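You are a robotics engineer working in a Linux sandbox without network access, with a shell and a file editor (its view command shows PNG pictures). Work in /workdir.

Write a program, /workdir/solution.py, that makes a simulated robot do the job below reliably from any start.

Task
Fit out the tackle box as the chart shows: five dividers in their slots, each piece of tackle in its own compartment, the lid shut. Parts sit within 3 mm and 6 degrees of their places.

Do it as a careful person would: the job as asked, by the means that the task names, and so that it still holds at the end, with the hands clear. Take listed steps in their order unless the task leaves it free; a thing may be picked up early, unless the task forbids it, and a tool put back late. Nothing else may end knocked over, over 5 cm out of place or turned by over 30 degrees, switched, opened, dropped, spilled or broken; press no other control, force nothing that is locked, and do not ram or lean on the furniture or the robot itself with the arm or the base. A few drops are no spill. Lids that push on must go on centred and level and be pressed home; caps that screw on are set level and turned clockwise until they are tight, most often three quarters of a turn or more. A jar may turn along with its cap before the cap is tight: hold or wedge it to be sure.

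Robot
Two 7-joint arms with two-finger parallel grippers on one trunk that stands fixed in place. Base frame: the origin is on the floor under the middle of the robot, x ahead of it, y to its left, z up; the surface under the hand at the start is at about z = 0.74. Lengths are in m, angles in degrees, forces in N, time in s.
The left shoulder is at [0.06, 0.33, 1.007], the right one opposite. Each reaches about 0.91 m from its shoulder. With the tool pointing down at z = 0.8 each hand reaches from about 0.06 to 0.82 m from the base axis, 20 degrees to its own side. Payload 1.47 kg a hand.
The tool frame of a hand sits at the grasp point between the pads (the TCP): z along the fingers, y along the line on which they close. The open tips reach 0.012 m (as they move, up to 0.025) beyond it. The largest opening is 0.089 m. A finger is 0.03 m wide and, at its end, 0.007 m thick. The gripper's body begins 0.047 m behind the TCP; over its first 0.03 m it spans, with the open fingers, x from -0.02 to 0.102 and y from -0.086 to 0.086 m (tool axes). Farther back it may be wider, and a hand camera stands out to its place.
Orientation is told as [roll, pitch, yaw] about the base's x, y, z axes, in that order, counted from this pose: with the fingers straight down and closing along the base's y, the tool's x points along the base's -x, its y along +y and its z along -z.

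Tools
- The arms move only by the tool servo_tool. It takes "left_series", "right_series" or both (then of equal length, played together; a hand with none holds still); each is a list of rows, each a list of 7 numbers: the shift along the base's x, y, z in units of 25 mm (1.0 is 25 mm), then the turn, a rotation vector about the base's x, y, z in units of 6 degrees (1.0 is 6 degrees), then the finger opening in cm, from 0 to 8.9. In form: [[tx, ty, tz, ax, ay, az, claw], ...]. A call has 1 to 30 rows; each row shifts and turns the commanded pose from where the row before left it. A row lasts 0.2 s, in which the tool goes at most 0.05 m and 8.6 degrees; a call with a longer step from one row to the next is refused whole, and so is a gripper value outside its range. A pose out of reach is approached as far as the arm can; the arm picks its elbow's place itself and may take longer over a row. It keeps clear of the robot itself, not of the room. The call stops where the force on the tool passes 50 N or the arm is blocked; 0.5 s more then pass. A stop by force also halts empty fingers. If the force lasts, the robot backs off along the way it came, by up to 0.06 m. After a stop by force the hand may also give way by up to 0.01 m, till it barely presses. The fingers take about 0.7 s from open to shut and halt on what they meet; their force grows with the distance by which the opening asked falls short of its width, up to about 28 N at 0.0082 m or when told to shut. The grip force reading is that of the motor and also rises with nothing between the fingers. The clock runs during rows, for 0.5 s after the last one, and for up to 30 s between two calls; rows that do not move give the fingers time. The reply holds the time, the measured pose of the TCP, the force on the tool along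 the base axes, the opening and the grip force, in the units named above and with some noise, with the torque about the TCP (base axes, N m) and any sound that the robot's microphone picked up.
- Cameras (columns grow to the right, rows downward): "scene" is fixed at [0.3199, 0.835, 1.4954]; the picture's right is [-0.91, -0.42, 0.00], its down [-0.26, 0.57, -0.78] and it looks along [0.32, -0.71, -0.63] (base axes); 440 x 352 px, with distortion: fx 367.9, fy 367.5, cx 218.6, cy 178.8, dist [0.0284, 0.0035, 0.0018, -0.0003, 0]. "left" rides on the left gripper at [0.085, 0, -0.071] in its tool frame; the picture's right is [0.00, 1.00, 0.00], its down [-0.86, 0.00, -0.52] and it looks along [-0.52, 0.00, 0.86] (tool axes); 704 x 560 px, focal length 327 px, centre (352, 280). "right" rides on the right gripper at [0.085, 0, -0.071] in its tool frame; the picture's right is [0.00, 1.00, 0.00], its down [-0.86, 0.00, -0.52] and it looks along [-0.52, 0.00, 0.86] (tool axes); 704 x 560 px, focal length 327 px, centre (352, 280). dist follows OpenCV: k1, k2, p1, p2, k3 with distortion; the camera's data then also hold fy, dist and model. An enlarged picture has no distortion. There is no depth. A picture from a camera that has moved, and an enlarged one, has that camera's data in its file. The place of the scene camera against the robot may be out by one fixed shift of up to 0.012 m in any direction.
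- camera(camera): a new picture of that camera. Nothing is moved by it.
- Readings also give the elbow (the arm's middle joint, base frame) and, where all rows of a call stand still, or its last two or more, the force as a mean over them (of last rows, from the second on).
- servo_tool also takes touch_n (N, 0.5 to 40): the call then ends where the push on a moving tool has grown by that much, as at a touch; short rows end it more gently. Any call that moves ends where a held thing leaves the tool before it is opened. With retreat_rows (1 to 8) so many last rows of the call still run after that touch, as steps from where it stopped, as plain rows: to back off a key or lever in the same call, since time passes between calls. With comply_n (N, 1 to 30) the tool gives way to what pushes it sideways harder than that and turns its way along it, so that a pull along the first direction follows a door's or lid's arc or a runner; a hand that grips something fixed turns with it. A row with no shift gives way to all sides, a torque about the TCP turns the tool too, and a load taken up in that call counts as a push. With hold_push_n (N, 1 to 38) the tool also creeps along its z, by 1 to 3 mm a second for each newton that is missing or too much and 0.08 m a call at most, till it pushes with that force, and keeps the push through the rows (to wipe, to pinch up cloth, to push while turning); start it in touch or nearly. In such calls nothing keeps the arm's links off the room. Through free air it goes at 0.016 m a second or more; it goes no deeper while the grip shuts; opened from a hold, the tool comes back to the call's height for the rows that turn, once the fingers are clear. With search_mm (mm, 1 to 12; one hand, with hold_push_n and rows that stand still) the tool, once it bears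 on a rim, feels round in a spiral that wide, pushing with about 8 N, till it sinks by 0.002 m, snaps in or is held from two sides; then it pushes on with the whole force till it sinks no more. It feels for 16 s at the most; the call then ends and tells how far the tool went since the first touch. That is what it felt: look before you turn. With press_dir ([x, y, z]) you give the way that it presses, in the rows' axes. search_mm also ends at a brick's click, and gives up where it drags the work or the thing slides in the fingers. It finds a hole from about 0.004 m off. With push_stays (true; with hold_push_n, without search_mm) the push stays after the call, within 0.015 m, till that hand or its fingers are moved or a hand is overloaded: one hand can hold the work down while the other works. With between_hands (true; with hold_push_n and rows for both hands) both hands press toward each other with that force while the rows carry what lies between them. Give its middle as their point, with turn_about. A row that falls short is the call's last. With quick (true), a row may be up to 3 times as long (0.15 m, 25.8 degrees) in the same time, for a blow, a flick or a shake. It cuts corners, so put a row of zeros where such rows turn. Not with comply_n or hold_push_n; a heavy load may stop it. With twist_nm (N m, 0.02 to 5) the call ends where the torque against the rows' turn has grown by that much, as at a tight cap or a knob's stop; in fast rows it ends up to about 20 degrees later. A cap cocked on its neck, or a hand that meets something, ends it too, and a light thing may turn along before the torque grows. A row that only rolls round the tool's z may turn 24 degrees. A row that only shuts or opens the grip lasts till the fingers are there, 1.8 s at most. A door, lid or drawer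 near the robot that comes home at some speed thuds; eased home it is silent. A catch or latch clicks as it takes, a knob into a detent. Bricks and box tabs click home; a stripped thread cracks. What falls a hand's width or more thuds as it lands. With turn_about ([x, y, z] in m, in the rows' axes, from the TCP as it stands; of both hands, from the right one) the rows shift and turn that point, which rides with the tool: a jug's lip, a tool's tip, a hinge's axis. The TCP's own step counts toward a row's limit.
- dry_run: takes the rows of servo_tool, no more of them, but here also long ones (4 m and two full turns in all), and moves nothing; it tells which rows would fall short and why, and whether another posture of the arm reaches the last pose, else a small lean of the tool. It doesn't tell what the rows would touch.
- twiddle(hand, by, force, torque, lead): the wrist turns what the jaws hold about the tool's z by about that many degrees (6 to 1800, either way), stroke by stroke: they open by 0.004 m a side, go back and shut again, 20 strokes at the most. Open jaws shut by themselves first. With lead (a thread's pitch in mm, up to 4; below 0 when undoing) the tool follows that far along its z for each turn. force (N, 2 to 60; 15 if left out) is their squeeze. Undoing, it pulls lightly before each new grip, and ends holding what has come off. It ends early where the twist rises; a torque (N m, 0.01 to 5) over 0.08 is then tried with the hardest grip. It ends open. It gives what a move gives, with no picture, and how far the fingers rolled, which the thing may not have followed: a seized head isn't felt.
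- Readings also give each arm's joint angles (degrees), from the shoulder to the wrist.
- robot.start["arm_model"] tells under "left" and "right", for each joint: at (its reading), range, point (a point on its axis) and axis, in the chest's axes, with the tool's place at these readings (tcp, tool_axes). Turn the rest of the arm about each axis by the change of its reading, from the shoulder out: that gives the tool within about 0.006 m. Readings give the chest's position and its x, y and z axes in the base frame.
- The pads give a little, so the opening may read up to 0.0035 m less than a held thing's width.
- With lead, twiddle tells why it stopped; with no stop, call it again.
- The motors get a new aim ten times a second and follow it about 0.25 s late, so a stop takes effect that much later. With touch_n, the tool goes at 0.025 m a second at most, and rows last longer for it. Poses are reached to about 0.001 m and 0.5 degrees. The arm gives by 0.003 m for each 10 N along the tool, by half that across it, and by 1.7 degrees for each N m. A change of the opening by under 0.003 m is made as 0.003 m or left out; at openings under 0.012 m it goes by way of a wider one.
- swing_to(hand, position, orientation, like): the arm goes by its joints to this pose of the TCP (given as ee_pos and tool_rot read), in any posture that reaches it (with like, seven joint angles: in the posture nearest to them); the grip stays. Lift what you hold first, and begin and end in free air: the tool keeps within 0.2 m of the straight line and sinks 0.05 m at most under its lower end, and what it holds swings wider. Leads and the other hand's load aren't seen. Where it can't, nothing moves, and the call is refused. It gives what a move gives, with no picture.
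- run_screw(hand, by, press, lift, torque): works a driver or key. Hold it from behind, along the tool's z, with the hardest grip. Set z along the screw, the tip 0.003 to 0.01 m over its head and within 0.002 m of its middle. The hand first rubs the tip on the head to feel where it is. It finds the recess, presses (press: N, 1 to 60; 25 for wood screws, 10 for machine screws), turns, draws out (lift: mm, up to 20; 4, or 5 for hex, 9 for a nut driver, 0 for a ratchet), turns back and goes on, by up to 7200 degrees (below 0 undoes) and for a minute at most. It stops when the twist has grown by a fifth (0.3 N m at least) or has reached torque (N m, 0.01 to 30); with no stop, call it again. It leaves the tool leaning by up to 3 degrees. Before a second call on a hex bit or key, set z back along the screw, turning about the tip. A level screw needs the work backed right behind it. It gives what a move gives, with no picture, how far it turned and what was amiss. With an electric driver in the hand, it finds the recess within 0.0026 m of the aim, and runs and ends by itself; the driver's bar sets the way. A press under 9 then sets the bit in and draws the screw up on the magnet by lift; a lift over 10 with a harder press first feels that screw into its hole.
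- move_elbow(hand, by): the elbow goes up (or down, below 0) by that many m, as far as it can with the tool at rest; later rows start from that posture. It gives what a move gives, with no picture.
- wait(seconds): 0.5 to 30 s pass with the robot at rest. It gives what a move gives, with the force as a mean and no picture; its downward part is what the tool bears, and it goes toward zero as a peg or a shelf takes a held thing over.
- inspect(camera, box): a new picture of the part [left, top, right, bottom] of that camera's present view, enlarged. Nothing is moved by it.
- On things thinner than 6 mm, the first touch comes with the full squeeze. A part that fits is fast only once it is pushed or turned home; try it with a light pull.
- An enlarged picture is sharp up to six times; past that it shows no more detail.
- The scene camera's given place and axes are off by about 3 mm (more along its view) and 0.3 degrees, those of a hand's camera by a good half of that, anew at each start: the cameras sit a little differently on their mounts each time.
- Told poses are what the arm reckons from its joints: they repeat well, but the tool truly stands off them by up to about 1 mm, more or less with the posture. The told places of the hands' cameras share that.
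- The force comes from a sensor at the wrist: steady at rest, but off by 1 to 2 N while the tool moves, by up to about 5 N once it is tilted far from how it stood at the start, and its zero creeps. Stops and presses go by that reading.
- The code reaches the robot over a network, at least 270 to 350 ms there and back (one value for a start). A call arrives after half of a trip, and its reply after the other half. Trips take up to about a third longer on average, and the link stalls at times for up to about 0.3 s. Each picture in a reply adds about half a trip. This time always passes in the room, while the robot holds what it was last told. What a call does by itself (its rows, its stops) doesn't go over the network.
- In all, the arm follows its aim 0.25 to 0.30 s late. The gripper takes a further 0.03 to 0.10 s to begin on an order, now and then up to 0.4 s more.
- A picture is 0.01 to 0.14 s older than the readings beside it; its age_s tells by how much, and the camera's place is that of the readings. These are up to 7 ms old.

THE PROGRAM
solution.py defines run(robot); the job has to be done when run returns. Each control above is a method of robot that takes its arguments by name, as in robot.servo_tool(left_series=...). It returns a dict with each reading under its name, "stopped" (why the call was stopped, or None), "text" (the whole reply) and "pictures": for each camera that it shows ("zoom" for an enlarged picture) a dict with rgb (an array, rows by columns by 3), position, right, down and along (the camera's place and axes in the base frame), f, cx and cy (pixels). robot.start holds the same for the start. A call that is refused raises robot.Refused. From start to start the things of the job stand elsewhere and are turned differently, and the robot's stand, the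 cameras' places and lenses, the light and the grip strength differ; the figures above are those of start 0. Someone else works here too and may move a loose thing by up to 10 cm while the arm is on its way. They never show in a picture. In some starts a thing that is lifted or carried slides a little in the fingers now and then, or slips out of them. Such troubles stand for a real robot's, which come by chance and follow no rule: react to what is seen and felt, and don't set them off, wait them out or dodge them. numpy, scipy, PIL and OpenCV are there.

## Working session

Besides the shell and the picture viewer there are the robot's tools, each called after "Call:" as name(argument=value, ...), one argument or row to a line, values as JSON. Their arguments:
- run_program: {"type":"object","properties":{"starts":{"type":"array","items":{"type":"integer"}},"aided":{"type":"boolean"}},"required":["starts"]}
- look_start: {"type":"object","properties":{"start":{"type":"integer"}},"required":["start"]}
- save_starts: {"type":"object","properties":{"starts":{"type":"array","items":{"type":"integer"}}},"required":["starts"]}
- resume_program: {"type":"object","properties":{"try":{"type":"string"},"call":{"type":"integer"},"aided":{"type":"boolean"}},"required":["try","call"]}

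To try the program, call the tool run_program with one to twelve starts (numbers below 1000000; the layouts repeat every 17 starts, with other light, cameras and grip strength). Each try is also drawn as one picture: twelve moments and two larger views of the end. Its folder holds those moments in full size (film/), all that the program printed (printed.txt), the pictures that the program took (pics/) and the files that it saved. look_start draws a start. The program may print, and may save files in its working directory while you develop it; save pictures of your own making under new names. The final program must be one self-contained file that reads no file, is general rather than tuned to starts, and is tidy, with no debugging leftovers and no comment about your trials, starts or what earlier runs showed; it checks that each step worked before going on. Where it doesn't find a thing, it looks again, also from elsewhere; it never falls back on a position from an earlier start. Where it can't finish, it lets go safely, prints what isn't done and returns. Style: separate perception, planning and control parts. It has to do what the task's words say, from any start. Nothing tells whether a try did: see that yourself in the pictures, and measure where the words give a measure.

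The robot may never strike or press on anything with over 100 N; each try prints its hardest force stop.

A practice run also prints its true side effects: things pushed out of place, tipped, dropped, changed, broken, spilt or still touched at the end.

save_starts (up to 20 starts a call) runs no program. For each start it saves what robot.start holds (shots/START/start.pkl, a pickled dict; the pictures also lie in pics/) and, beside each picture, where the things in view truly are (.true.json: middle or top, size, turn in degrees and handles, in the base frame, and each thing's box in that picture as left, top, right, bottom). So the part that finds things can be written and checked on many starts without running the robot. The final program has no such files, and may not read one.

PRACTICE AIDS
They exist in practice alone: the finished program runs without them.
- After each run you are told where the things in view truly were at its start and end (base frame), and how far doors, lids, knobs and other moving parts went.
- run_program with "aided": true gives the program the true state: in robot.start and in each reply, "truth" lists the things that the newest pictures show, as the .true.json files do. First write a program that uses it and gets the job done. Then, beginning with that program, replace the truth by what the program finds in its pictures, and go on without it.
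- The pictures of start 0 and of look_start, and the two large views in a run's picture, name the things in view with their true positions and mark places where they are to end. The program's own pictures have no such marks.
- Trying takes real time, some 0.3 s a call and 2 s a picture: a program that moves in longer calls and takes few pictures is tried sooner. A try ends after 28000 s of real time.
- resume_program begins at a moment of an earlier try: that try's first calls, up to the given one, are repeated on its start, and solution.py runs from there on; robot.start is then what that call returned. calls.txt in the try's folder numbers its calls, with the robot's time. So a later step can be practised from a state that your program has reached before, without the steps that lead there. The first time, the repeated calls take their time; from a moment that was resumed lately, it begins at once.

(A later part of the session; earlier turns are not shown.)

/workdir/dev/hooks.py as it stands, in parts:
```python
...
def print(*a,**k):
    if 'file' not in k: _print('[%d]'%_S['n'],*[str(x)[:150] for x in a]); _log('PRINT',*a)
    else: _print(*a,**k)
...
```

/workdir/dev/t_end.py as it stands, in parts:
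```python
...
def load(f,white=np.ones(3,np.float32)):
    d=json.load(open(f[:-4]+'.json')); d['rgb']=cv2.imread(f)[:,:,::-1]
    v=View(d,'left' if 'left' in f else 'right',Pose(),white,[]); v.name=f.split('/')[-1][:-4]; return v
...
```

```bash
cd /workdir && cat src/e_things.py | sed -n 1,490p
```

```text
# ---- Loose things ----------------------------------------------------------------------------------------------------

@dataclass(eq=False)
class Sighting:
    """Where a thing was seen, and how well its outline there matches the views (0 to 1; 0 for a mere guess)."""
    kind: Kind
    pose: Pose
    match: float = 0.0
    views: tuple = ()

    def adopt(self, other):
        self.pose, self.match, self.views = other.pose, other.match, other.views

    def distance(self, points):
        local = self.pose.local(points)
        return np.min([(local @ faces[:, :3].T + faces[:, 3]).max(-1) for faces in self.kind.faces], 0)


def outlines(view, kind, pose):
    """The convex outline of each of the thing's parts in the picture."""
    pixels = [view.project(pose.apply(part)) for part in kind.parts]
    return [part[cv2.convexHull(part.astype(np.float32), returnPoints=False)[:, 0]] for part in pixels]


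def outline_distance(view, kind, pose, pixels):
    """How far, in mm, the pixels lie outside the thing's outline."""
    distances = []
    for corners in outlines(view, kind, pose):
        normals = (np.roll(corners, -1, 0) - corners) @ [[0, -1], [1, 0]]
        normals /= np.linalg.norm(normals, axis=1, keepdims=True) + 1e-9
        distances.append((pixels @ normals.T - (corners * normals).sum(1)).max(1))
    return np.min(distances, 0) * 1000 * view.depth(pose.p) / view.focal


def drawn(view, kind, pose, margin=0.0):
    """The mask of the pixels that the thing, grown by a margin, would cover."""
    mask, width = np.zeros(view.val.shape, np.uint8), round(2 * margin * view.focal / max(view.depth(pose.p), 0.03))
    for corners in outlines(view, kind, pose):
        corners = np.round(np.clip(corners, -4000, 4000) * 8).astype(np.int32)
        cv2.fillConvexPoly(mask, corners, 1, shift=3)
        if width > 1:
            cv2.polylines(mask, [corners], True, 1, width, shift=3)
    return mask > 0


def disc(pixels):
    return cv2.getStructuringElement(cv2.MORPH_ELLIPSE, (2 * int(max(pixels, 1)) + 1,) * 2)


def silhouette(view, kind, pose, reach):
    """The mask of what shows of the thing within reach of where it is expected.

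    That is its own colour, and whatever is joined to it and unlike the ground round about.
    """
    near = drawn(view, kind, pose, reach)
    own = near & view.own_colour(kind)
    mask = own.copy()
    if kind.mottled and own.any() and not near.all():
        ring, ground = drawn(view, kind, pose, reach + 0.005) & ~near, np.zeros((TINTS, TINTS), np.float32)
        np.add.at(ground, tuple(view.tint[ring].T), 1)
        common = cv2.GaussianBlur(ground, (0, 0), 1) > 0.002 * ground.sum()
        mask[near] |= ndimage.distance_transform_edt(~common)[tuple(view.tint[near].T)] > 1.5
        mask[near] |= (view.sat[near] < 0.16) & (view.val[near] > 1.3 * np.percentile(view.val[ring], 80))
    size = view.focal / max(view.depth(pose.p), 0.03) / 1000
    mask = cv2.morphologyEx(cv2.medianBlur(mask.astype(np.uint8), 3), cv2.MORPH_CLOSE, disc(size))
    _, labels = cv2.connectedComponents(mask)
    votes = np.bincount(labels[own & drawn(view, kind, pose, reach / 2)], minlength=2)
    votes[0] = 0
    return np.isin(labels, np.flatnonzero(votes > 0.05 * votes.max()))


def border(view, kind, pose, reach, blocks):
    """Up to some 120 pixels on the true border of the thing's silhouette."""
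    contours, _ = cv2.findContours(silhouette(view, kind, pose, reach).astype(np.uint8), cv2.RETR_EXTERNAL,
                                   cv2.CHAIN_APPROX_NONE)
    pixels = np.concatenate([np.zeros((0, 1, 2), int), *contours])[:, 0]
    inner = cv2.erode(drawn(view, kind, pose, reach).astype(np.uint8), disc(1))
    pixels = pixels[inner[pixels[:, 1], pixels[:, 0]] > 0][::len(pixels) // 120 + 1].astype(float)
    return pixels[is_shown(view, kind, pose, pixels, blocks)]


def is_shown(view, kind, pose, pixels, blocks):
    """At which of the pixels nothing stands between the camera and the thing."""
    front = Block(pose, kind.half).grown(0.004).entry(view.camera.p, view.rays(pixels)) + 0.007
    return ~view.hidden(pixels, np.minimum(front, view.depth(pose.p) + min(kind.half[1:].max(), 0.01)), blocks)


def overlap(view, kind, pose, blocks):
    """The shares of the thing's outline that show its colours and its silhouette, and that should show it."""
    model, seen = drawn(view, kind, pose), silhouette(view, kind, pose, 0.008)
    white = np.zeros_like(model)
    if kind.form == "long" and seen.any():  # A dark back looks like shade, a white belly like the floor.
        level = np.median(view.val[seen])
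        white = model & (view.sat < 0.16) & (view.val > max(0.9 * level, 0.45))
        seen |= white | (model & (view.val < 0.5 * level))
    if kind.form != "plate":
        seen = ndimage.binary_fill_holes(seen)
    rows, columns = np.nonzero(model | seen)
    stride = len(rows) // 1500 + 1
    shown = is_shown(view, kind, pose, np.column_stack([columns, rows])[::stride].astype(float), blocks)
    at = rows[::stride][shown], columns[::stride][shown]
    whole = max(model.sum(), *(cv2.contourArea(corners.astype(np.float32)) for corners in outlines(view, kind, pose)))
    own = (model & view.own_colour(kind))[at].sum()
    return np.array([own + min(white[at].sum(), 2 * own), (model & seen)[at].sum(), shown.sum()]) * stride / (whole + 1)


def match(views, kind, pose, blocks=()):
    coloured, common, union = np.sum([overlap(view, kind, pose, blocks) for view in views], 0)
    return float(min(common, coloured / kind.coloured) / (union + 0.08))


def fit_thing(views, kind, guess, slack, blocks=(), reaches=(0.012, 0.004), axes=None):
    """The sighting near a guess whose outline fits the views.

    slack tells how far off the guess may be, in mm along and degrees about the axes (its own if none are given).
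    """
    axes = guess.R if axes is None else axes

    def pose(v):
        return guess.turned(axes @ v[3:]).shifted(axes @ v[:3] / 1000)

    def misfit(v):
        off = np.concatenate([outline_distance(view, kind, pose(v), pixels) for view, pixels in zip(views, borders)])
        return np.concatenate([soft * np.arcsinh(off / soft), 2 * v / slack])

    values, views = np.zeros(6), [view for view in views if view.faces(guess.p, kind.half.max())]
    for reach in reaches:
        borders, soft = [border(view, kind, pose(values), reach, blocks) for view in views], 125 * reach
        if sum(map(len, borders)) < 12:
            return Sighting(kind, guess)
        values = least_squares(lambda v: misfit(v - 100), values + 100, method="lm", diff_step=1e-4, xtol=1e-5,
                               ftol=1e-3, max_nfev=150).x - 100
    return Sighting(kind, pose(values), match(views, kind, pose(values), blocks), tuple(views))


LYING_SLACK = np.array([20, 20, 0.05, 0.1, 0.1, 20])


def slack_of(kind, views):
    """How far off a guess at a thing that lies about may be; one view alone tells little about its height."""
    slack = {"long": [20, 20, 4, 3, 10, 30], "round": [20, 20, 4, 12, 12, 5], "plate": [20, 20, 4, 10, 10, 30],
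             "board": [50, 50, 0.1, 0.1, 0.1, 30]}[kind.form]
    return np.array(slack, float) * (1 if len(views) > 1 else np.array([1, 1, 0.1, 0.3, 0.3, 1]))


def postures(kind, middle, yaw):
    """The ways in which a thing may lie whose colour shows round a middle, stretched along a yaw."""
    if kind.form == "long":
        return [level_pose(*middle, yaw + flip) @ Pose(np.array([-kind.mark, 0, 0])) for flip in (0, 180)]
    if kind.form == "round":
        tilts = [(way, 30 if kind is SPOOL else 90) for way in range(0, 360, 60)]
        tilts += [(way, 90) for way in range(0, 180, 45) if kind is SPOOL]
        return [Pose(middle)] + [Pose(middle, spin(way) @ turn([0, tilt, 0])) for way, tilt in tilts]
    return [level_pose(*middle, yaw), *(Pose(middle, spin(yaw + way) @ turn([90, 0, 0])) for way in (0, 90))]


def colour_patches(view, kind, blocks=()):
    """The middle, on the level at which things lie, and the yaw of each patch of the kind's colour and size."""
    own = cv2.morphologyEx(view.own_colour(kind).astype(np.uint8), cv2.MORPH_OPEN, np.ones((2, 2)))
    _, labels, stats, middles = cv2.connectedComponentsWithStats(cv2.morphologyEx(own, cv2.MORPH_CLOSE, disc(1)))
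    level, found = BOARD_Z + 0.004, []
    for index in np.flatnonzero(stats[1:, cv2.CC_STAT_AREA] > 20) + 1:
        middle = view.on_level(middles[index], level)
        depth = view.depth(middle)
        share = stats[index, cv2.CC_STAT_AREA] * (depth / view.focal) ** 2 / (4 * np.prod(np.sort(kind.half)[1:]))
        least = 0.025 if kind.form == "long" else 0.2 * kind.coloured
        if (least < share < 2 and (WORK_AREA[0] < middle[:2]).all() and (middle[:2] < WORK_AREA[1]).all()
                and not view.hidden(middles[index][None], depth, blocks)[0]):
            points = view.on_level(np.argwhere(labels == index)[:, ::-1], level)
            found.append((points.mean(0), heading(np.linalg.eigh(np.cov(points[:, :2].T))[1][:, 1]), share))
    return [patch[:2] for patch in sorted(found, key=lambda patch: abs(np.log(patch[2] / 0.7)))[:6]]


def label_votes(views, tub):
    """How much more the end of the tub toward its z looks like the one with the white label than the other does.

    A label is white from every side, unlike a base that mirrors a lamp.
    """
    votes = {-1: [], 1: []}
    for view, end in product(views, votes):
        spots = tub.apply(grid(*[np.linspace(-0.006, 0.006, 5)] * 2, [end * TUB.half[2]]))
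        facing = end * tub.R[:, 2] @ unit(view.camera.p - spots[12])
        if facing > 0.15 and not view.hidden(view.project(spots), view.depth(spots)).all():
            votes[end].append(facing * (view.sample(view.sat < 0.18, spots).mean() - 0.3))
    return min(votes[1], default=0.0) - min(votes[-1], default=0.0)


def eye_votes(views, kind, pose):
    """How much more the end of a lure toward its x looks like the one with the eye than the other does."""
    votes, (place, across, colour) = 0.0, kind.eye
    for view, end in product(views, (-1, 1)):
        spots = grid(end * place + np.linspace(-0.006, 0.006, 13), np.linspace(-across, across, 11), [0.0])
        spots = pose.apply(spots) + 0.005 * unit(view.camera.p - pose.p)
        ring = view.colour(*colour) & (view.val > 0.85 * np.median(view.sample(view.val, spots)))
        votes += end * view.sample(ring, spots).mean()
    return votes


def right_way_round(views, thing):
    """The sighting, turned end for end if its marks call for that where its outline doesn't tell."""
    if thing.kind is TUB and label_votes(views, thing.pose) < 0:
        return replace(thing, pose=thing.pose @ Pose(R=turn([180, 0, 0])))
    if thing.kind.eye and eye_votes(views, thing.kind, thing.pose) < -0.02:
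        return replace(thing, pose=thing.pose @ Pose(R=spin(180)))
    return thing


def search_thing(views, kind, blocks=()):
    """The sightings, best first, that fit the patches of the kind's colour in the views."""
    sightings = []
    for view in views[::-1]:
        for middle, yaw in colour_patches(view, kind, blocks):
            if any(sighting.match > 0.75 and drawn(view, kind, sighting.pose)[tuple(view.pixel(middle)[::-1])]
                   for sighting in sightings):
                continue
            guesses = postures(kind, middle, yaw)[:1 if kind.form == "round" else None]
            rough = [fit_thing([view], kind, guess, slack_of(kind, [view]), blocks, (0.012,)) for guess in guesses]
            fits = [fit_thing(views, kind, one.pose, slack_of(kind, views), blocks, (0.02, 0.008, 0.004))
                    for one in rough if one.match > 0.35]
            if fits and kind.form == "round" and fits[0].match > 0.5:
                tilted = [fit_thing(views, kind, guess, slack_of(kind, views), blocks, (0.006, 0.004))
                          for guess in postures(kind, fits[0].pose.p, yaw)[1:]]
                fits += [replace(one, match=one.match - 0.01) for one in tilted]
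            sightings += [one for one in fits if kind is not FLOAT or one.pose.local(middle)[0] < kind.mark / 3]
    return sorted((right_way_round(views, sighting) for sighting in sightings), key=lambda sighting: -sighting.match)


def sight_again(views, thing, others, blocks):
    """The best sighting in the views of a thing that is expected at a pose among other things, or None.

    A thing that was just set down most likely lies as it was left.
    """
    kind, standing = thing.kind, stand_sinker(views, thing)
    if standing:
        return standing
    near = [fit_thing(views, kind, thing.pose, slack_of(kind, views), blocks)]
    if kind is DIVIDER:
        near.append(fit_thing(views, kind, flattened(kind, thing.pose), LYING_SLACK, blocks, (0.012, 0.004), np.eye(3)))
    near = max(near, key=lambda one: one.match)
    trust = 0.15 if thing.match == 0 and kind is not DIVIDER and near.pose.apart(thing.pose)[0] < 0.008 else 0.02
    found = [one for one in search_thing(views, kind, blocks)
             if one.pose.apart(thing.pose)[0] < 0.2 and not any(is_part_of(one, other) for other in others)]
    if kind is DIVIDER and near.match > 0.68:  # Others of its kind may stand near by.
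        found = [one for one in found if one.pose.apart(near.pose)[0] < 0.02]
    best = max([near, *found], key=lambda one: one.match + trust * (one is near))
    if best.match + trust * (best is near) < 0.52:
        return None
    return right_way_round(views, best)


def flattened(kind, pose):
    """The pose turned the shortest way to one in which the thing can lie or stand on level ground."""
    if kind.form == "long":
        return level_pose(*pose.p, pose.yaw) @ Pose(R=turn([0, kind.pitch, 0]))
    axes = pose.R.T[2 if kind.form == "round" else 0:]
    return pose.turned(swing(max([*axes, *-axes], key=lambda axis: axis[2]), UP))


def settle(views, thing, levels, blocks):
    """The sighting refined by knowing that a thing lies on one of the levels, and flat unless it looks otherwise."""
    kind, pose = thing.kind, thing.pose
    flat = flattened(kind, pose)
    if kind.form == "long":
        pose = level_pose(*pose.p, pose.yaw) @ Pose(R=turn([0, np.degrees(np.arcsin(-pose.R[2, 0])), 0]))
    tilt = flat.apart(pose)[1]
    if tilt < 35 and (kind is DIVIDER or len(levels) == 1):
        lying = max((fit_thing(views, kind, kind.resting(flat, level), LYING_SLACK, blocks, (0.007, 0.004), np.eye(3))
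                     for level in levels), key=lambda one: one.match)
        if lying.match > thing.match - 0.04:
            return lying
    if tilt < (30 if kind is SINKER else 12 if kind.form == "round" else 4):
        pose = flat
    lowest = pose.apply(kind.points)[:, 2].min()
    level = min(levels, key=lambda z: abs(z + 0.001 - lowest))
    lying, gap = fit_lying(views, kind, kind.resting(pose, level), blocks), abs(level + 0.001 - lowest)
    return lying if gap < 0.0045 or (gap < 0.01 and lying.match > thing.match - 0.08) else thing


def settle_spool(views, spool, rests, blocks):
    """The sighting of the spool in the best of the rests, as its outline tells little of its tilt; else None."""
    lying = max((fit_lying(views, SPOOL, rest, blocks) for rest in rests),
                key=lambda one: one.match - np.arccos(min(abs(one.pose.R[:, 2] @ spool.pose.R[:, 2]), 1)) / 5)
    return lying if lying.match > spool.match - 0.06 else None


def fit_lying(views, kind, pose, blocks):
    """The sighting near a pose whose height and tilt are known."""
    return fit_thing(views, kind, pose, LYING_SLACK, blocks, (0.004,), np.eye(3))


def edge_scores(view, kind, pose, others, blocks):
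    """How well the thing's outline, moved from a pose to each of some others close by, parts light from dark."""
    contours, _ = cv2.findContours(drawn(view, kind, pose).astype(np.uint8), cv2.RETR_LIST, cv2.CHAIN_APPROX_NONE)
    pixels = np.concatenate([np.zeros((0, 1, 2)), *contours])[:, 0]
    normals = (np.roll(pixels, -3, 0) - np.roll(pixels, 3, 0)) @ [[0, 1], [-1, 0]]
    normals *= 0.001 * view.focal / view.depth(pose.p) / (np.linalg.norm(normals, axis=1, keepdims=True) + 1e-9)
    pairs = np.array([pixels - normals, pixels + normals])[:, is_shown(view, kind, pose, pixels, blocks)]
    pairs = pose.local(view.on_level(pairs[:, ::len(pixels) // 150 + 1], pose.p[2]))
    points = np.array([other.apply(pairs) for other in others])
    light, own = view.sample(np.log(view.val + 0.05), points), view.sample(view.own_colour(kind), points)
    return (np.clip(light[:, 0] - light[:, 1], 0, 0.3) + 0.1 * (own[:, 0] - own[:, 1])).sum(1)


def eyelet_scores(view, kind, pose, others, blocks):
    """How well bright spots fit the eyelets at a lure's ends, when it is moved from a pose to each of some others."""
    ends = np.outer([kind.points[:, 0].min() - 0.001, kind.points[:, 0].max() + 0.001], [1, 0, 0])
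    ends = ends[~view.hidden(view.project(pose.apply(ends)), view.depth(pose.apply(ends)) - 0.004, blocks)]
    size, light = 0.0013 * view.focal / view.depth(pose.p), np.log(view.rgb.min(2) + 0.05)
    spots = cv2.GaussianBlur(light, (0, 0), size) - cv2.GaussianBlur(light, (0, 0), 2 * size)
    return 10 * np.clip(view.sample(spots, np.array([other.apply(ends) for other in others])), 0, 0.3).sum(1)


def sharpened(views, thing, blocks):
    """The sighting of a piece of tackle in the box, refined by its edges, as colours bleed over the dark floor."""
    if thing.kind in (DIVIDER, SINKER):
        return stand_sinker(views, thing) or thing
    kind, pose, shifts = thing.kind, thing.pose, np.linspace(-0.004, 0.004, 17)
    measures = (edge_scores, eyelet_scores) if kind in LURES else (edge_scores,)
    if kind.form == "round":  # Only its top is lit.
        heights = kind.points @ pose.R[2]
        kind = replace(kind, parts=(kind.points[heights > heights.max() - 0.004],))
    moves = grid(shifts, shifts, [0.0], np.linspace(-5, 5, 11) if kind.form == "long" else [0.0])
    others = [pose.turned(UP * move[3]).shifted(move[:3]) for move in moves]
    scores = sum(measure(view.enlarged or view, kind, pose, others, blocks) for measure in measures for view in views)
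    best = moves[scores >= scores.max() - 0.05 * abs(scores.max())].mean(0)
    return replace(thing, pose=pose.turned(UP * best[3]).shifted(best[:3]))


CIRCLE = np.array([spin(angle)[:, 0] for angle in range(0, 360, 15)])


def stand_sinker(views, thing):
    """The sighting of a thing if it is the sinker upright on the box's floor; else None.

    Its grey shows faintly there, but its brass eyelet is a warm spot in an even surround.
    """
    pose, shifts = SINKER.resting(Pose(thing.pose.p), FLOOR_Z), grid(*[np.linspace(-0.008, 0.008, 33)] * 2, [0.0])
    if thing.kind is not SINKER or pose.apart(thing.pose)[0] > 0.002:
        return None
    eyelets, scores = pose.p + SINKER_EYELET + shifts, np.inf
    for view in views:
        level = np.log(view.rgb + 0.04)
        warmth = cv2.GaussianBlur(level[..., 0] - level[..., 2], (0, 0), 0.001 * view.focal / view.depth(pose.p))
        low, high = np.percentile(view.sample(warmth, eyelets + 0.003 * CIRCLE[:, None]), (40, 75), 0)
        scores = np.minimum(scores, view.sample(warmth, eyelets) - high - (high - low))
    if scores.max() < 0.085:
        return None
    return Sighting(SINKER, pose.shifted(shifts[scores > 0.8 * scores.max()].mean(0)), 0.7, tuple(views))


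def stand_tub(views, tub, blocks):
    """The sighting of the tub upright on the box's floor, if the views show its label and rim that way; else None."""
    top = TUB.half[2] * UP

    def least_share(pose):
        label, rim = pose.p + top + 0.0088 * CIRCLE, pose.p + top + 0.012 * CIRCLE
        return min(min(view.sample(view.colour((0, 360), (0, 0.25), (0.25, 1)), label).mean(),
                       view.sample(view.own_colour(TUB), rim).mean() + 0.25) for view in views)

    best = max((sharpened(views, replace(tub, pose=TUB.resting(Pose(point), FLOOR_Z)), blocks)
                for point in (tub.pose.p, tub.pose.apply(top))), key=lambda one: least_share(one.pose))
    return best if least_share(best.pose) > 0.7 else None


def sight_in_place(views, thing, blocks):
    """The sighting of a thing if the views show it about where it was seen before, else None."""
    kind = thing.kind
    now = (stand_sinker(views, thing)
           or fit_thing(views, kind, thing.pose, slack_of(kind, views[:1]), blocks, (0.007, 0.004)))
    shift, angle = now.pose.apart(thing.pose)
    shows = now.match > (0.2 if kind is DIVIDER else min(0.45, 0.7 * thing.match))
    return now if shows and shift < 0.007 and (angle < 12 or kind.form == "round") else None


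def sight_held(views, kind, expected, axes, blocks):
    """The sighting of a thing between fingers that close along the y of the axes, along which it can't slide.

    A divider lies flat against them. Tackle is partly hidden or shaded there; it counts as having slid only where the
    views leave no doubt, and never as having slid upward.
    """
    play = 0.02 if kind is DIVIDER else 1.5
    seen = fit_thing(views, kind, expected, np.array([8, 0.7, 8, play, 10, play]), blocks, (0.012, 0.005, 0.0025), axes)
    unmoved = Sighting(kind, expected, match(views, kind, expected, blocks))
    shift, angle = seen.pose.apart(expected)
    plain = (seen.match > unmoved.match + 0.1 and seen.pose.p[2] < expected.p[2] + 0.002
             and (kind.form == "round" or shift > 0.0065 or angle > 8))
    return seen if seen.match > 0.5 and (plain or kind is DIVIDER) else unmoved


def is_gone(views, thing, blocks):
    """Whether the views show the place of an earlier sighting without the thing."""
    facing = [view for view in views if view.faces(thing.pose.p, 0.0)]
    coloured, _, shown = sum((overlap(view, thing.kind, thing.pose, blocks) for view in facing), np.zeros(3))
    return thing.match == 0 or (shown > 0.6 and coloured < 0.3 * thing.kind.coloured * shown)


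def is_part_of(thing, other):
    """Whether a sighting merely shows a part of another, better seen thing."""
    inside = other.distance(thing.pose.apply(thing.kind.rough_skin)) < 0.003
    return other.kind is not thing.kind and other.match > thing.match - 0.05 and inside.mean() > 0.55


def distinct(things):
    """The sightings without those that repeat an earlier one."""
    return [thing for number, thing in enumerate(things)
            if all(thing.pose.apart(earlier.pose)[0] > 0.025 for earlier in things[:number])]


def sight_racked(views, rack, place, blocks):
    """The sighting of a divider at a place in the rack. It may lean there; the fingers will set it upright."""
    blocks = [*blocks, *rack_blocks(rack)[1:],
              *(Block(other, DIVIDER.half) for other in rack_places(rack) if other.apart(place)[0] > RACK_PITCH / 2)]
    foot = Pose(np.array([0, 0, 0.004 - DIVIDER.half[2]]))
    guess = max((place @ foot @ Pose(R=turn([lean, 0, 0])) @ foot.inverse() for lean in (0, -10, 10)),
                key=lambda pose: match(views, DIVIDER, pose, blocks))
    seen = fit_thing(views, DIVIDER, guess, np.array([4, 1, 0.05, 3, 0.1, 0.5]), blocks, (0.006, 0.003))
    along, across, _ = place.local((seen.pose @ foot).p)
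    return replace(seen, pose=place.shifted(along * place.R[:, 0]), match=seen.match * (abs(across) < 0.0035))


def is_seated(views, seat, blocks):
    """Whether the views show a divider's top edge just where it lies when the divider is right down in a seat."""
    edge, verdicts = seat.apply(grid(np.linspace(-0.018, 0.018, 9), [0.0], [DIVIDER.half[2]])), []
    for view in views:
        across = unit(cross(seat.R[:, 0], view.camera.p - edge[4]))
        across *= np.copysign(1, across[2])
        shown = edge[~view.hidden(view.project(edge), view.depth(edge) - 0.004, blocks)]
        if len(shown) > 4:
            margin = 0.003 + DIVIDER.half[1] * abs(across @ seat.R[:, 1]) + 2 * view.depth(edge[4]) / view.focal
            on = view.sample(view.own_colour(DIVIDER) | view.colour(*SHINING_EDGE), shown - 0.001 * across[2] * across)
            beyond = view.sample(view.own_colour(DIVIDER), shown + margin * across)
            verdicts.append(on.mean() > 0.5 and beyond.mean() < 0.3)
    return bool(verdicts) and all(verdicts)


def lid_angle(views, box):
    """How far the lid stands open, by where all the views show its tab; None if they don't."""
    tab = grid(np.linspace(-TAB_END + 0.002, -LID_LENGTH - 0.002, 4), np.linspace(-0.017, 0.017, 9), [0.002])
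    angles = np.arange(0, 131.0)
    points = np.concatenate([lid_frame(box, angle).apply(tab) for angle in angles])
    yellow = [np.maximum(view.sample(view.own_colour(DIVIDER), points),
                         0.15 * view.hidden(view.project(points), view.depth(points))) for view in views]
    score = np.reshape(yellow, (len(views), len(angles), -1)).mean(2).prod(0) ** (1 / len(views))
    peak = (score > score.max() - 0.05) & (np.abs(angles - angles[score.argmax()]) < 5)
    return float(angles[peak].mean()) if score.max() > 0.35 else None


PLAN_CELL = 0.003


def plan_of(views, colour, z, blocks=()):
    """A plan of the level z over the work area: 1 where most of the views that show a place show that colour there."""
    axes = [np.arange(low, high, PLAN_CELL) for low, high in WORK_AREA.T]
    points = np.pad(grid(*axes), ((0, 0), (0, 1)), constant_values=z)
    votes = sum((view.sample(view.colour(*colour), points, 0.5) - 0.5) * (view.depth(points) > 0.05)
                * ~view.hidden(view.project(points), view.depth(points), blocks) for view in views)
    return (votes > 0.1).reshape(len(axes[0]), -1).astype(np.uint8)


def bare_table(views):
    """A plan that tells how far round each place the views show nothing but the table's top."""
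    plan = cv2.morphologyEx(plan_of(views, TABLE_WOOD, TABLE_Z), cv2.MORPH_CLOSE, disc(1))
    return ndimage.distance_transform_edt(np.pad(plan, 1))[1:-1, 1:-1] * PLAN_CELL


def find_board(views, kind, known, blocks):
    """The pose of a board of light wood: the known one, if any, unless the views clearly show another."""
    plan, cell = plan_of(views, LIGHT_WOOD, BOARD_Z, blocks), PLAN_CELL
    plan = cv2.morphologyEx(cv2.morphologyEx(plan, cv2.MORPH_CLOSE, disc(1)), cv2.MORPH_OPEN, disc(3))
    sightings = []
    for contour in cv2.findContours(plan, cv2.RETR_EXTERNAL, cv2.CHAIN_APPROX_NONE)[0]:
        if 0.4 < cv2.contourArea(contour) * cell ** 2 / (4 * kind.half[0] * kind.half[1]) < 1.7:
            middle, _, yaw = cv2.minAreaRect((contour[:, 0, ::-1] * cell + WORK_AREA[0]).astype(np.float32))
            sightings += [fit_thing(views, kind, level_pose(*middle, BOARD_Z - kind.half[2], wrap(yaw + way, 180)),
                                    slack_of(kind, views), blocks, (0.03, 0.012, 0.004)) for way in (0, 90)]
    best, least = max(sightings, key=lambda sighting: sighting.match, default=None), 0.6
    if best and known is not None and best.pose.apart(known)[0] > 0.01:
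        facing = [view for view in views if view.faces(known.p, kind.half.max())]
        least = max(least, match(facing, kind, known, blocks) + 0.1 if facing else 0.0)
    return best.pose if best and best.match > least else known


def follow_board(views, kind, pose, blocks):
    """The pose of a board that was seen before, refined if the views show it there."""
    if pose is None or not any(view.faces(pose.p, 0.0) for view in views):
        return pose
    seen = fit_thing(views, kind, pose, np.array([5, 5, 0.1, 0.1, 0.1, 3]), blocks)
    return seen.pose if seen.match > 0.78 else pose
```

```bash
cd /workdir && python3 - <<'E'
import json,glob,collections
C=collections.defaultdict(lambda: collections.Counter())
for d in glob.glob('/workdir/shots/*'):
    seen={}
    for f in glob.glob(d+'/pics/*.true.json')+glob.glob(d+'/*.true.json'):
        J=json.load(open(f)); J=J if isinstance(J,list) else J.get('things',[])
        for t in J: seen[t['name']]=t.get('tilt')
    for n,t in seen.items():
        if t is not None and 'divider' not in n and 'board' not in n and 'box' not in n: C[n][int(round(t/20)*20)]+=1
for n,c in C.items(): print(n,sorted(c.items()))
import pickle,cv2
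d=pickle.load(open('/workdir/runs/075_start488/v014.pkl','rb')); cv2.imwrite('/tmp/v2.png',cv2.resize(d['pic']['rgb'][...,::-1].copy(),None,fx=1.3,fy=1.3))
E
```

```text
green minnow lure [(0, 110), (140, 7)]
pink pencil lure [(0, 117)]
orange crank lure [(0, 117)]
red popper lure [(0, 110), (20, 7)]
bell sinker [(0, 117)]
purple bead tub [(0, 97), (80, 14), (180, 6)]
white float [(0, 7), (20, 103), (40, 7)]
blue leader spool [(0, 83), (20, 14), (40, 20)]
```

View /tmp/v2.png

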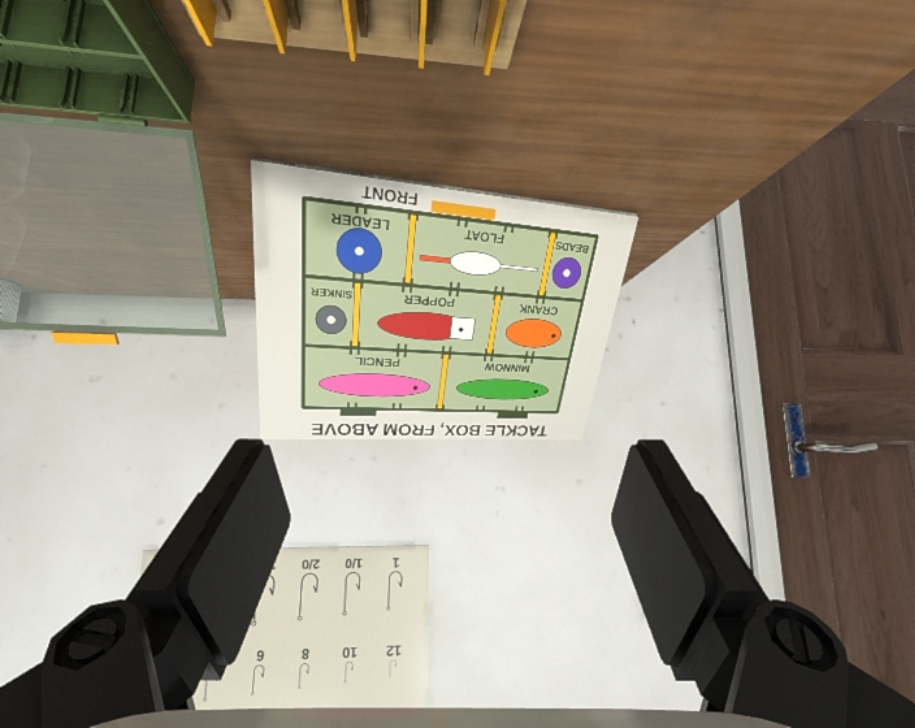

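```bash
cd /workdir; ls; ls src src_f dev | head -150; wc -l src/*.py; cat dev/build.sh
```

```text
__pycache__
dev
log.txt
pics
runs
shots
solution.py
src
src_b
src_c
src_e
src_f
src_old1
start0
dev:
a.png
after.txt
b.png
ba0.py
base.py
before.txt
build.sh
c.png
colstat.py
data.py
drags.py
e1.py
e2.py
e3.py
e4.py
ed.py
fh.pkl
final_a.py
final_b.py
final_c.py
final_d.py
final_e.py
final_f.py
glare.pkl
hooks.py
ib.pkl
ib.py
jb.py
lg.sh
lib.py
lib_f.py
lib_old.py
m_left0.png
m_left1.png
m_right0.png
m_right1.png
m_scene0.png
m_scene1.png
meas.py
meas2.py
mkres.py
mont.py
r052.txt
r053.txt
r058.txt
r059.txt
r064.txt
r074.txt
reg.py
resume.py
sc.py
si.pkl
t1.py
t133.py
t2.py
t220.py
t220b.py
t3.py
t4.py
t5.py
t_a.py
t_alias.py
t_all.py
t_box.py
t_cf.py
t_chart.py
t_chart2.py
t_chart3.py
t_cmp.py
t_col.py
t_div.py
t_drop.py
t_end.py
t_end2.py
t_fh.py
t_fh2.py
t_fit.py
t_fl.py
t_fl2.py
t_fl3.py
t_flat.py
t_gain.py
t_glare.py
t_glare2.py
t_ib2.py
t_ib3.py
t_ib4.py
t_ib5.py
t_ib6.py
t_ib7.py
t_inbox.py
t_lab.py
t_lid.py
t_lid2.py
t_lid3.py
t_light.py
t_off.py
t_plan.py
t_rack.py
t_roll.py
t_search.py
t_seat.py
t_seq.py
t_sh.py
t_show.py
t_si.py
t_si2.py
t_si3.py
t_si4.py
t_si5.py
t_sp.py
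t_stray.py
t_tab.py
t_top.py
t_tu2.py
t_tub.py
t_w4.py
t_white.py
t_white2.py
t_white3.py
tile.py
tk.py
trk.py
truth.py
u1.py
u10.py
u2.py
u3.py
u4.py
u5.py
u6.py
u7.py
u8.py
u9.py
unused.py
util.py
vis.py
wb.py
white.pkl
x1.py
x2.py
x20.py
x21.py
x3.py
x30.py
x31.py
x32.py
x33.py
x34.py
   126 src/a_head.py
   305 src/b_models.py
    91 src/c_view.py
   148 src/d_box.py
   489 src/e_things.py
   132 src/f_chart.py
   109 src/j_plan.py
   508 src/k_scene.py
   151 src/l_moves.py
   228 src/m_control.py
   294 src/n_scout.py
   207 src/p_handle.py
   217 src/q_job.py
  3005 total
#!/bin/bash
# build.sh [extra files]: library -> dev/lib.py ; library + extra -> solution.py
cd /workdir; cat src/*.py > dev/lib.py
if [ "$1" == "lib" ]; then exit; fi
cat src/*.py "$@" > solution.py
```

```bash
cd /workdir; diff -u <(cat src_f/*.py) <(cat src/*.py)
```

```text
--- /dev/fd/63	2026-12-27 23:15:40.328152025 +0000
+++ /dev/fd/62	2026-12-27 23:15:40.328152025 +0000
@@ -248,7 +248,7 @@
             for x, y in grid(lane_x(np.arange(LANES + 1) - 0.5), slot_y(np.arange(1, SLOTS + 1)))]
 
 
-LID_OPEN = 125.0
+LID_OPEN, LID_SHUT = 125.0, 2.0
 HINGE = np.array([0.084, 0.0, 0.001])
 LID_LENGTH, TAB_END = 0.167, 0.180
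 
@@ -1432,6 +1432,11 @@
     def is_over_box(self, point, margin=0.0):
         return (np.abs(self.box.local(point)[:2]) < BOX_HALF + margin).all()
 
+    def is_behind_box(self, point):
+        """Whether a point lies under the open lid, or so near it that the lid is in a hand's way."""
+        back, aside, _ = self.box.local(point)
+        return BOX_HALF[0] < back < BOX_HALF[0] + LID_LENGTH and abs(aside) < BOX_HALF[1] + 0.04
+
     def is_on_box_floor(self, thing):
         return (self.is_over_box(thing.pose.p) and thing.pose.apply(thing.kind.points)[:, 2].min() < FLOOR_Z + 0.002
                 and flattened(thing.kind, thing.pose).apart(thing.pose)[1] < 5)
@@ -1483,6 +1488,9 @@
         return np.max([np.zeros(len(points))]
                       + [ndimage.map_coordinates(plan, cells, order=0) for plan in self.bare.values()], 0)
 
+    def is_bare_before_box(self, way):
+        return self.room(self.box.apply(grid([-BOX_HALF[0] - way], np.linspace(-1, 1, 9) * BOX_HALF[1], [0]))).all()
+
     def boards(self):
         return (board_blocks(self.board) if self.board else []) + (rack_blocks(self.rack) if self.rack else [])
 
@@ -1544,22 +1552,36 @@
             height = max(height, min(start.p[2], goal.p[2]))
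             yield [*(reach.within(pose.at_height(max(pose.p[2], height)), drawn_in) for pose in (start, goal)), goal]
 
-    if room(goal) < 0:
+    def wanted(pose):
+        """As much room as at the tighter end; away from the ends, a few millimetres in any case."""
+        widening = [free + 0.15 * np.linalg.norm(pose.p - end.p) for free, end in zip(ends, (start, goal))]
+        return max(min(ends), min(0.009, *widening)) - 0.003
+
+    ends, best = (room(start), room(goal)), (0.0, None)
+    if ends[1] < 0:
         return None
-    wanted, best = min(room(start), room(goal)) - 0.003, (0.0, None)
     for route in routes():
-        least = np.inf
+        least, enough = np.inf, True
         for pose in reach.sweep(start, yaw, route, 0.02, 12.0):
-            least = min(least, room(pose), 0.02 + reach.spare(pose))
-            if least < min(best[0], wanted):
+            free = min(room(pose), 0.02 + reach.spare(pose))
+            least, enough = min(least, free), enough and free >= wanted(pose)
+            if least < best[0] and not enough:
                 break
-        if least >= wanted:
+        if enough:
             return route
         if least > best[0]:
             best = (least, route)
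     return best[1]
 
 
+def way_out(tool, gap, obstacles):
+    """The nearest pose straight back from a hand's work at which it has room to open and to turn."""
+    least = min(hand_clearance(tool, gap, obstacles), 0.005) - 0.002
+    poses = (tool.shifted(-back * most_downward(tool.R[:, 1])) for back in np.arange(0, 0.085, 0.01))
+    return max(takewhile(lambda pose: hand_clearance(pose, gap, obstacles) > least, poses),
+               key=lambda pose: hand_clearance(pose, WIDE_OPEN, obstacles, 0.012))
+
+
 def camera_pose(position, target, above=8.0):
     """The tool pose that has its camera at a position, looking over a target so that the fingers don't hide it."""
     sight = np.asarray(target) - position
@@ -1675,17 +1697,31 @@
                       for line in lines if abs(line[2]) < 0.55]
 
 
-def tips_at(pose, axes, hold):
+def lengthwise(kind, pose, line):
+    """The axis along which the places of a thing's holds count: a round thing's own, else the most level one."""
+    axes = pose.R.T[2:] if kind.form == "round" else pose.R.T
+    return min(axes, key=lambda axis: abs(axis[2]) + 5 * abs(axis @ line))
+
+
+def tips_at(kind, pose, axes, hold):
     """The tool's axes at the middle between the finger tips, placed for a hold on a thing."""
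     line, pad = axes[:, 1], PAD @ axes.T
-    along, down = min(pose.R.T, key=lambda axis: abs(axis[2]) + 5 * abs(axis @ line)), most_downward(line)
+    along, down = lengthwise(kind, pose, line), most_downward(line)
     if hold.side:
         corner = PAD_HALF * axes[:, 0] * -np.sign(hold.side * along @ axes[:, 0])
         return Pose(pose.p + hold.place * along - corner + hold.bite / (axes[:, 2] @ down) * axes[:, 2], axes)
-    depth = pad @ down
-    chord = (pad @ along)[depth > depth.max() - 0.003]
+    depth, level = pad @ down, cross(line, down)
+    chord = (pad @ level)[depth > depth.max() - 0.003]
     middle = (chord.max() + chord.min()) / 2
-    return Pose(pose.p + (hold.place - middle) * along + (hold.bite - depth.max()) * down, axes)
+    return Pose(pose.p + hold.place * along - middle * level + (hold.bite - depth.max()) * down, axes)
+
+
+def covers(kind, pose, tips, hold):
+    """Whether the pads lie well over the place of a hold; beside it, they would squeeze a rounded thing out."""
+    line = tips.R[:, 1]
+    place = pose.p + hold.place * lengthwise(kind, pose, line) - max(0.004 - hold.bite, 0) * most_downward(line)
+    aside, _, ahead = tips.local(place)
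+    return abs(aside) < PAD_HALF - 0.001 and ahead < -0.0015
 
 
 def grasp_at(kind, pose, tips, hold, obstacles):
@@ -1705,9 +1741,10 @@
 
     options = []
     for aside, short in product(asides, shorts):
-        cost = abs(aside) * 300 + short * 1500
-        tool = tips.shifted(tips.R @ [aside, 0, -tip_reach(width)] - short * down)
-        if all(cost < option[0] for option in options) and has_room(tool, 0.0):
+        cost, shifted = abs(aside) * 300 + short * 1500, tips.shifted(aside * tips.R[:, 0] - short * down)
+        tool = shifted.shifted(-tip_reach(width) * tips.R[:, 2])
+        firm = hold.side or kind is DIVIDER or covers(kind, pose, shifted, hold)
+        if firm and all(cost < option[0] for option in options) and has_room(tool, 0.0):
             plays = takewhile(lambda way: has_room(tool, way[0]), PLAYS)
             options += [(cost + extra, play, tool) for play, extra in plays]
     if not options:
@@ -1776,7 +1813,7 @@
     for (line, pose, holds), pitch in product(closing_lines(thing), pitches):
         along = turn(line * pitch) @ most_downward(line)
         for hold in holds:
-            tips = tips_at(pose, np.column_stack([cross(line, along), line, along]), hold)
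+            tips = tips_at(thing.kind, pose, np.column_stack([cross(line, along), line, along]), hold)
             cost = reach.strain(tips.shifted(0.03 * UP - 0.025 * along)) + lean_cost(along[2]) + 18 * line[2] ** 2
             if cost < COST_LIMIT:
                 yield cost + hold.cost, pose, tips, hold
@@ -1817,9 +1854,9 @@
                  for roll, pitch in product((0, -7, 7, -18, 18) if rough else (0, -7, 7), (0, -7, 7))]
     else:
         sides = (0, 180) if kind is SPOOL else range(0, 360, 90) if rough else (0,)
+        leans = [(0, 0)] if kind is SPOOL else [(0, 0), (7, 0), (-7, 0), (0, 7), (0, -7)]  # It only fits in level.
         turns = [(3 * (roll != pitch), spin(yaw) @ turn([roll, pitch, 0]) @ turn([0, side, 0]))
-                 for yaw, side in product(range(0, 360, 90), sides)
-                 for roll, pitch in ((0, 0), (7, 0), (-7, 0), (0, 7), (0, -7))]
+                 for yaw, side, (roll, pitch) in product(range(0, 360, 90), sides, leans)]
     leeway = cell.half[1] - kind.half[0] - 0.0015 if kind.form == "long" else 0.0
     drops = (SNUG_DROP if kind in SNUG else 0.0, 0.034 if rough else GENTLE_DROP)
     return [Rest(kind.resting(box @ Pose(cell.middle, axes), FLOOR_Z + 0.0005), cost, drops, leeway)
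@@ -1967,22 +2004,23 @@
 
     def work_out(tool, goal):
         way = [step @ thing.pose.inverse() @ tool for step in slide_between(thing.pose, goal)]
-        if all(is_clear(finger_points(pose, 0.0), near, 0.0005) and is_clear(body_points(pose, 0.0), near, 0.006)
-               for pose in [*way, tool.raised(0.012), tool.raised(0.03)]):
-            return 0.0, (goal, way)
-        return None
+        fits = all(is_clear(finger_points(pose, 0.0), near, 0.0005) and is_clear(body_points(pose, 0.0), near, 0.006)
+                   for pose in [*way, tool.raised(0.012), tool.raised(0.03)])
+        return (0.0, (goal, way)) if fits and hand_clearance(tool.raised(0.06), 0.05, near) > 0.004 else None
 
     options = [(press[0] + cost, press[1], goal) for press, (cost, goal) in product(presses, goals)]
     return (result for _, result in in_order(options, work_out))
 
 
-def plan_box_draw(reach, box):
-    """Tool poses for shut fingers that hook behind the box's front wall and draw it near; none if it is near enough."""
+def plan_box_draw(reach, box, least):
+    """Tool poses for shut fingers that hook behind the box's front wall and draw it near, by the least way or more.
+
+    There are none if it is near enough and no way is asked for.
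+    """
     excess = np.linalg.norm((box.p - reach.shoulder)[:2]) - BOX_REACH
-    if excess < 0:
-        return []
+    way = max(least, min(excess + 0.025, 0.07) if excess > 0 else 0.0)
     hook = tool_pose(box.apply([lane_x(0), 0, tip_reach(0.0) - 0.009]), box.yaw - 90 * reach.sign)
-    return [hook, hook.shifted(-(0.016 + min(excess + 0.025, 0.07)) * box.R[:, 0])]
+    return [hook, hook.shifted(-(0.016 + way) * box.R[:, 0])] if way else []
 
 
 def fork_pose(box, angle, lean, side_lean, yaw, gap, offset):
@@ -2037,11 +2075,12 @@
 
 
 class Rig:
-    """The robot with its latest readings and its two hands."""
+    """The robot with its latest readings and its two hands; it notes when a click is heard."""
 
     def __init__(self, robot):
         self.robot = robot
         self.readings = dict(robot.start)
+        self.clicked = False
         self.hands = self.left, self.right = Hand(self, "left"), Hand(self, "right")
 
     def call(self, control, **arguments):
@@ -2051,6 +2090,7 @@
             raise Setback(f"{control} was refused: {refusal}") from refusal
         if control != "dry_run":
             self.readings.update(reply)
+            self.clicked |= "heard: click" in reply["text"]
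         return reply
 
 
@@ -2190,6 +2230,12 @@
                 return number
         raise Setback(f"the {hand.side} hand can't get where it should")
 
+    def back_out(self, hand):
+        """Draws a hand whose work was broken off out from between the things, its fingers as they are."""
+        clear = way_out(hand.pose, hand.gap, self.scene.obstacles())
+        if clear.apart(hand.pose)[0] > 0.005:
+            hand.move(clear, step=0.012, touch_n=12)
+
     @staticmethod
     def is_in_the_way(other, hand, goal):
         """Whether the other hand, at a pose, would hinder a hand at its goal."""
@@ -2257,14 +2303,14 @@
             yield hand.look()
 
     def close_views(self, hand, where, apart_from=None):
-        """Views from near by of the point that where() gives, each from another side than the one before."""
+        """Views from near by of the point that where() gives, each from another side if the room allows."""
         scene, taken = self.scene, []
         while True:
             point, obstacles = where(), scene.obstacles(apart_from)
             options = [(view[0] + abs(wrap(yaw - hand.wound_yaw)) / 60 + 3 * (yaw in taken), yaw, view[1])
-                       for yaw in range(0, 360, 45) if not taken or abs(wrap(yaw - taken[-1])) > 80
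-                       for view in [close_view(hand.reach, point, yaw, obstacles)] if view]
+                       for yaw in range(0, 360, 45) for view in [close_view(hand.reach, point, yaw, obstacles)] if view]
             options.sort(key=lambda option: option[0])
+            options = [option for option in options if taken and abs(wrap(option[1] - taken[-1])) > 80] or options
             taken.append(options[self.mover.travel_to_any(hand, [option[2] for option in options], WIDE_OPEN)][1])
             yield self.check_box(hand)[0] if scene.is_over_box(point, 0.06) else hand.look()
 
@@ -2398,7 +2444,7 @@
         angle = lid_angle(views, self.scene.box)
         if angle is None:
             raise Setback("the lid's tab isn't in sight")
-        self.scene.lid = angle
+        self.scene.lid, self.rig.clicked = angle, False
 
     # ---- Loose things
 
@@ -2693,11 +2739,11 @@
         hand.move(hand.pose.raised(0.01), hand.pose.raised(0.055), step=0.012)
         return True
 
-    def draw_box_near(self):
-        """Draws the box toward the robot if it stands too far off."""
+    def draw_box_near(self, least=0.0):
+        """Draws the box toward the robot if it stands too far off, and by the least way in any case."""
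         box = self.scene.box
         hand = min(self.rig.hands, key=lambda hand: np.linalg.norm(box.p - hand.reach.shoulder))
-        way = plan_box_draw(hand.reach, box)
+        way = plan_box_draw(hand.reach, box, least)
         if not way:
             return
         self.mover.travel(hand, way[0].raised(0.08), WIDE_OPEN)
@@ -2710,7 +2756,7 @@
             hand.move(hand.pose.shifted(0.004 * box.R[:, 0]), hand.pose.raised(0.08), step=0.012)
             hand.grip(WIDE_OPEN)
             self.scout.check_box(hand)
-        raise Setback("the box stood too far off")
+        raise Setback("the box had to be drawn nearer")
 
     def shut_lid(self):
         """Takes the lid's tab between the open fingers, leads it over and eases it down."""
@@ -2746,6 +2792,7 @@
 # ======================================================================================================================
 
 FACE_ON, ASLANT = (90, 75, 60), (60, 72, 50, 85)
+BOX_STEP = 0.045
 
 
 class Job:
@@ -2769,19 +2816,21 @@
             return None
 
     def persist(self, step, *arguments, tries=14):
-        """Repeats a step until it tells that its aim is met."""
+        """Repeats a step until it tells that its aim is met; gives up once a thing is lost or the lid has latched."""
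         self.handler.failed.clear()
         self.tried.clear()
         for _ in range(tries):
+            if self.rig.clicked and self.scene.chart:
+                self.attempt(self.scout.look_at_lid)
+            if self.tried["search"] or self.scene.lid <= LID_SHUT:
+                break
             if self.attempt(step, *arguments):
                 return True
             self.free_hands()
-            if self.tried["search"]:
-                break
         return False
 
     def free_hands(self):
-        """Sets down whatever the hands still hold, and notes where a lost thing should be looked for."""
+        """Sets down whatever the hands still hold, notes where a lost thing should be looked for, and backs out."""
         for hand in self.rig.hands:
             if hand.load is not None and hand.holds(hand.load.width):
                 rests = table_rests(self.scene, hand.load.kind, hand.pose @ hand.load.pose)
@@ -2791,6 +2840,7 @@
             if hand.load is not None:
                 self.scene.things.append(Sighting(hand.load.kind, (hand.pose @ hand.load.pose).at_height(BOARD_Z)))
                 hand.load = None
+            self.attempt(self.mover.back_out, hand)
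 
     def get_ready(self):
         self.scout.balance_colours()
@@ -2830,12 +2880,14 @@
         return True
 
     def draw_free(self, thing):
-        """Draws a thing that can't be gripped where it lies a little way into the open."""
+        """Draws a thing that can't be gripped where it lies a little way into the open, or the box away from it."""
         for hand in self.scout.hands_for(thing.pose.p):
             if self.handler.drag(hand, thing, list(open_places(hand.reach, thing, self.scene))):
                 return
         self.handler.failed.clear()
         thing.views = ()
+        if self.scene.is_behind_box(thing.pose.p) and self.scene.is_bare_before_box(BOX_STEP):
+            self.handler.draw_box_near(BOX_STEP)
         raise Setback(f"no way to take the {thing.kind.name} was found")
 
     def tidy(self, thing, cell):
@@ -2901,11 +2953,11 @@
 
     def shut(self):
         self.scout.look_at_lid()
-        if self.scene.lid > 2:
+        if self.scene.lid > LID_SHUT:
             self.handler.draw_box_near()
             self.handler.shut_lid()
             self.scout.look_at_lid()
-        return self.scene.lid <= 2
+        return self.scene.lid <= LID_SHUT
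 
     def do(self):
         scene = self.scene
@@ -2941,7 +2993,7 @@
         self.free_hands()
         for hand in self.rig.hands:
             self.attempt(self.mover.park, hand)
-        undone = self.missing() + self.askew() + (["the lid"] if self.scene.lid > 2 else [])
+        undone = self.missing() + self.askew() + (["the lid"] if self.scene.lid > LID_SHUT else [])
         print(f"Not done: {'; '.join(undone)}." if undone else "The tackle box is fitted out and shut.")
 
 
```

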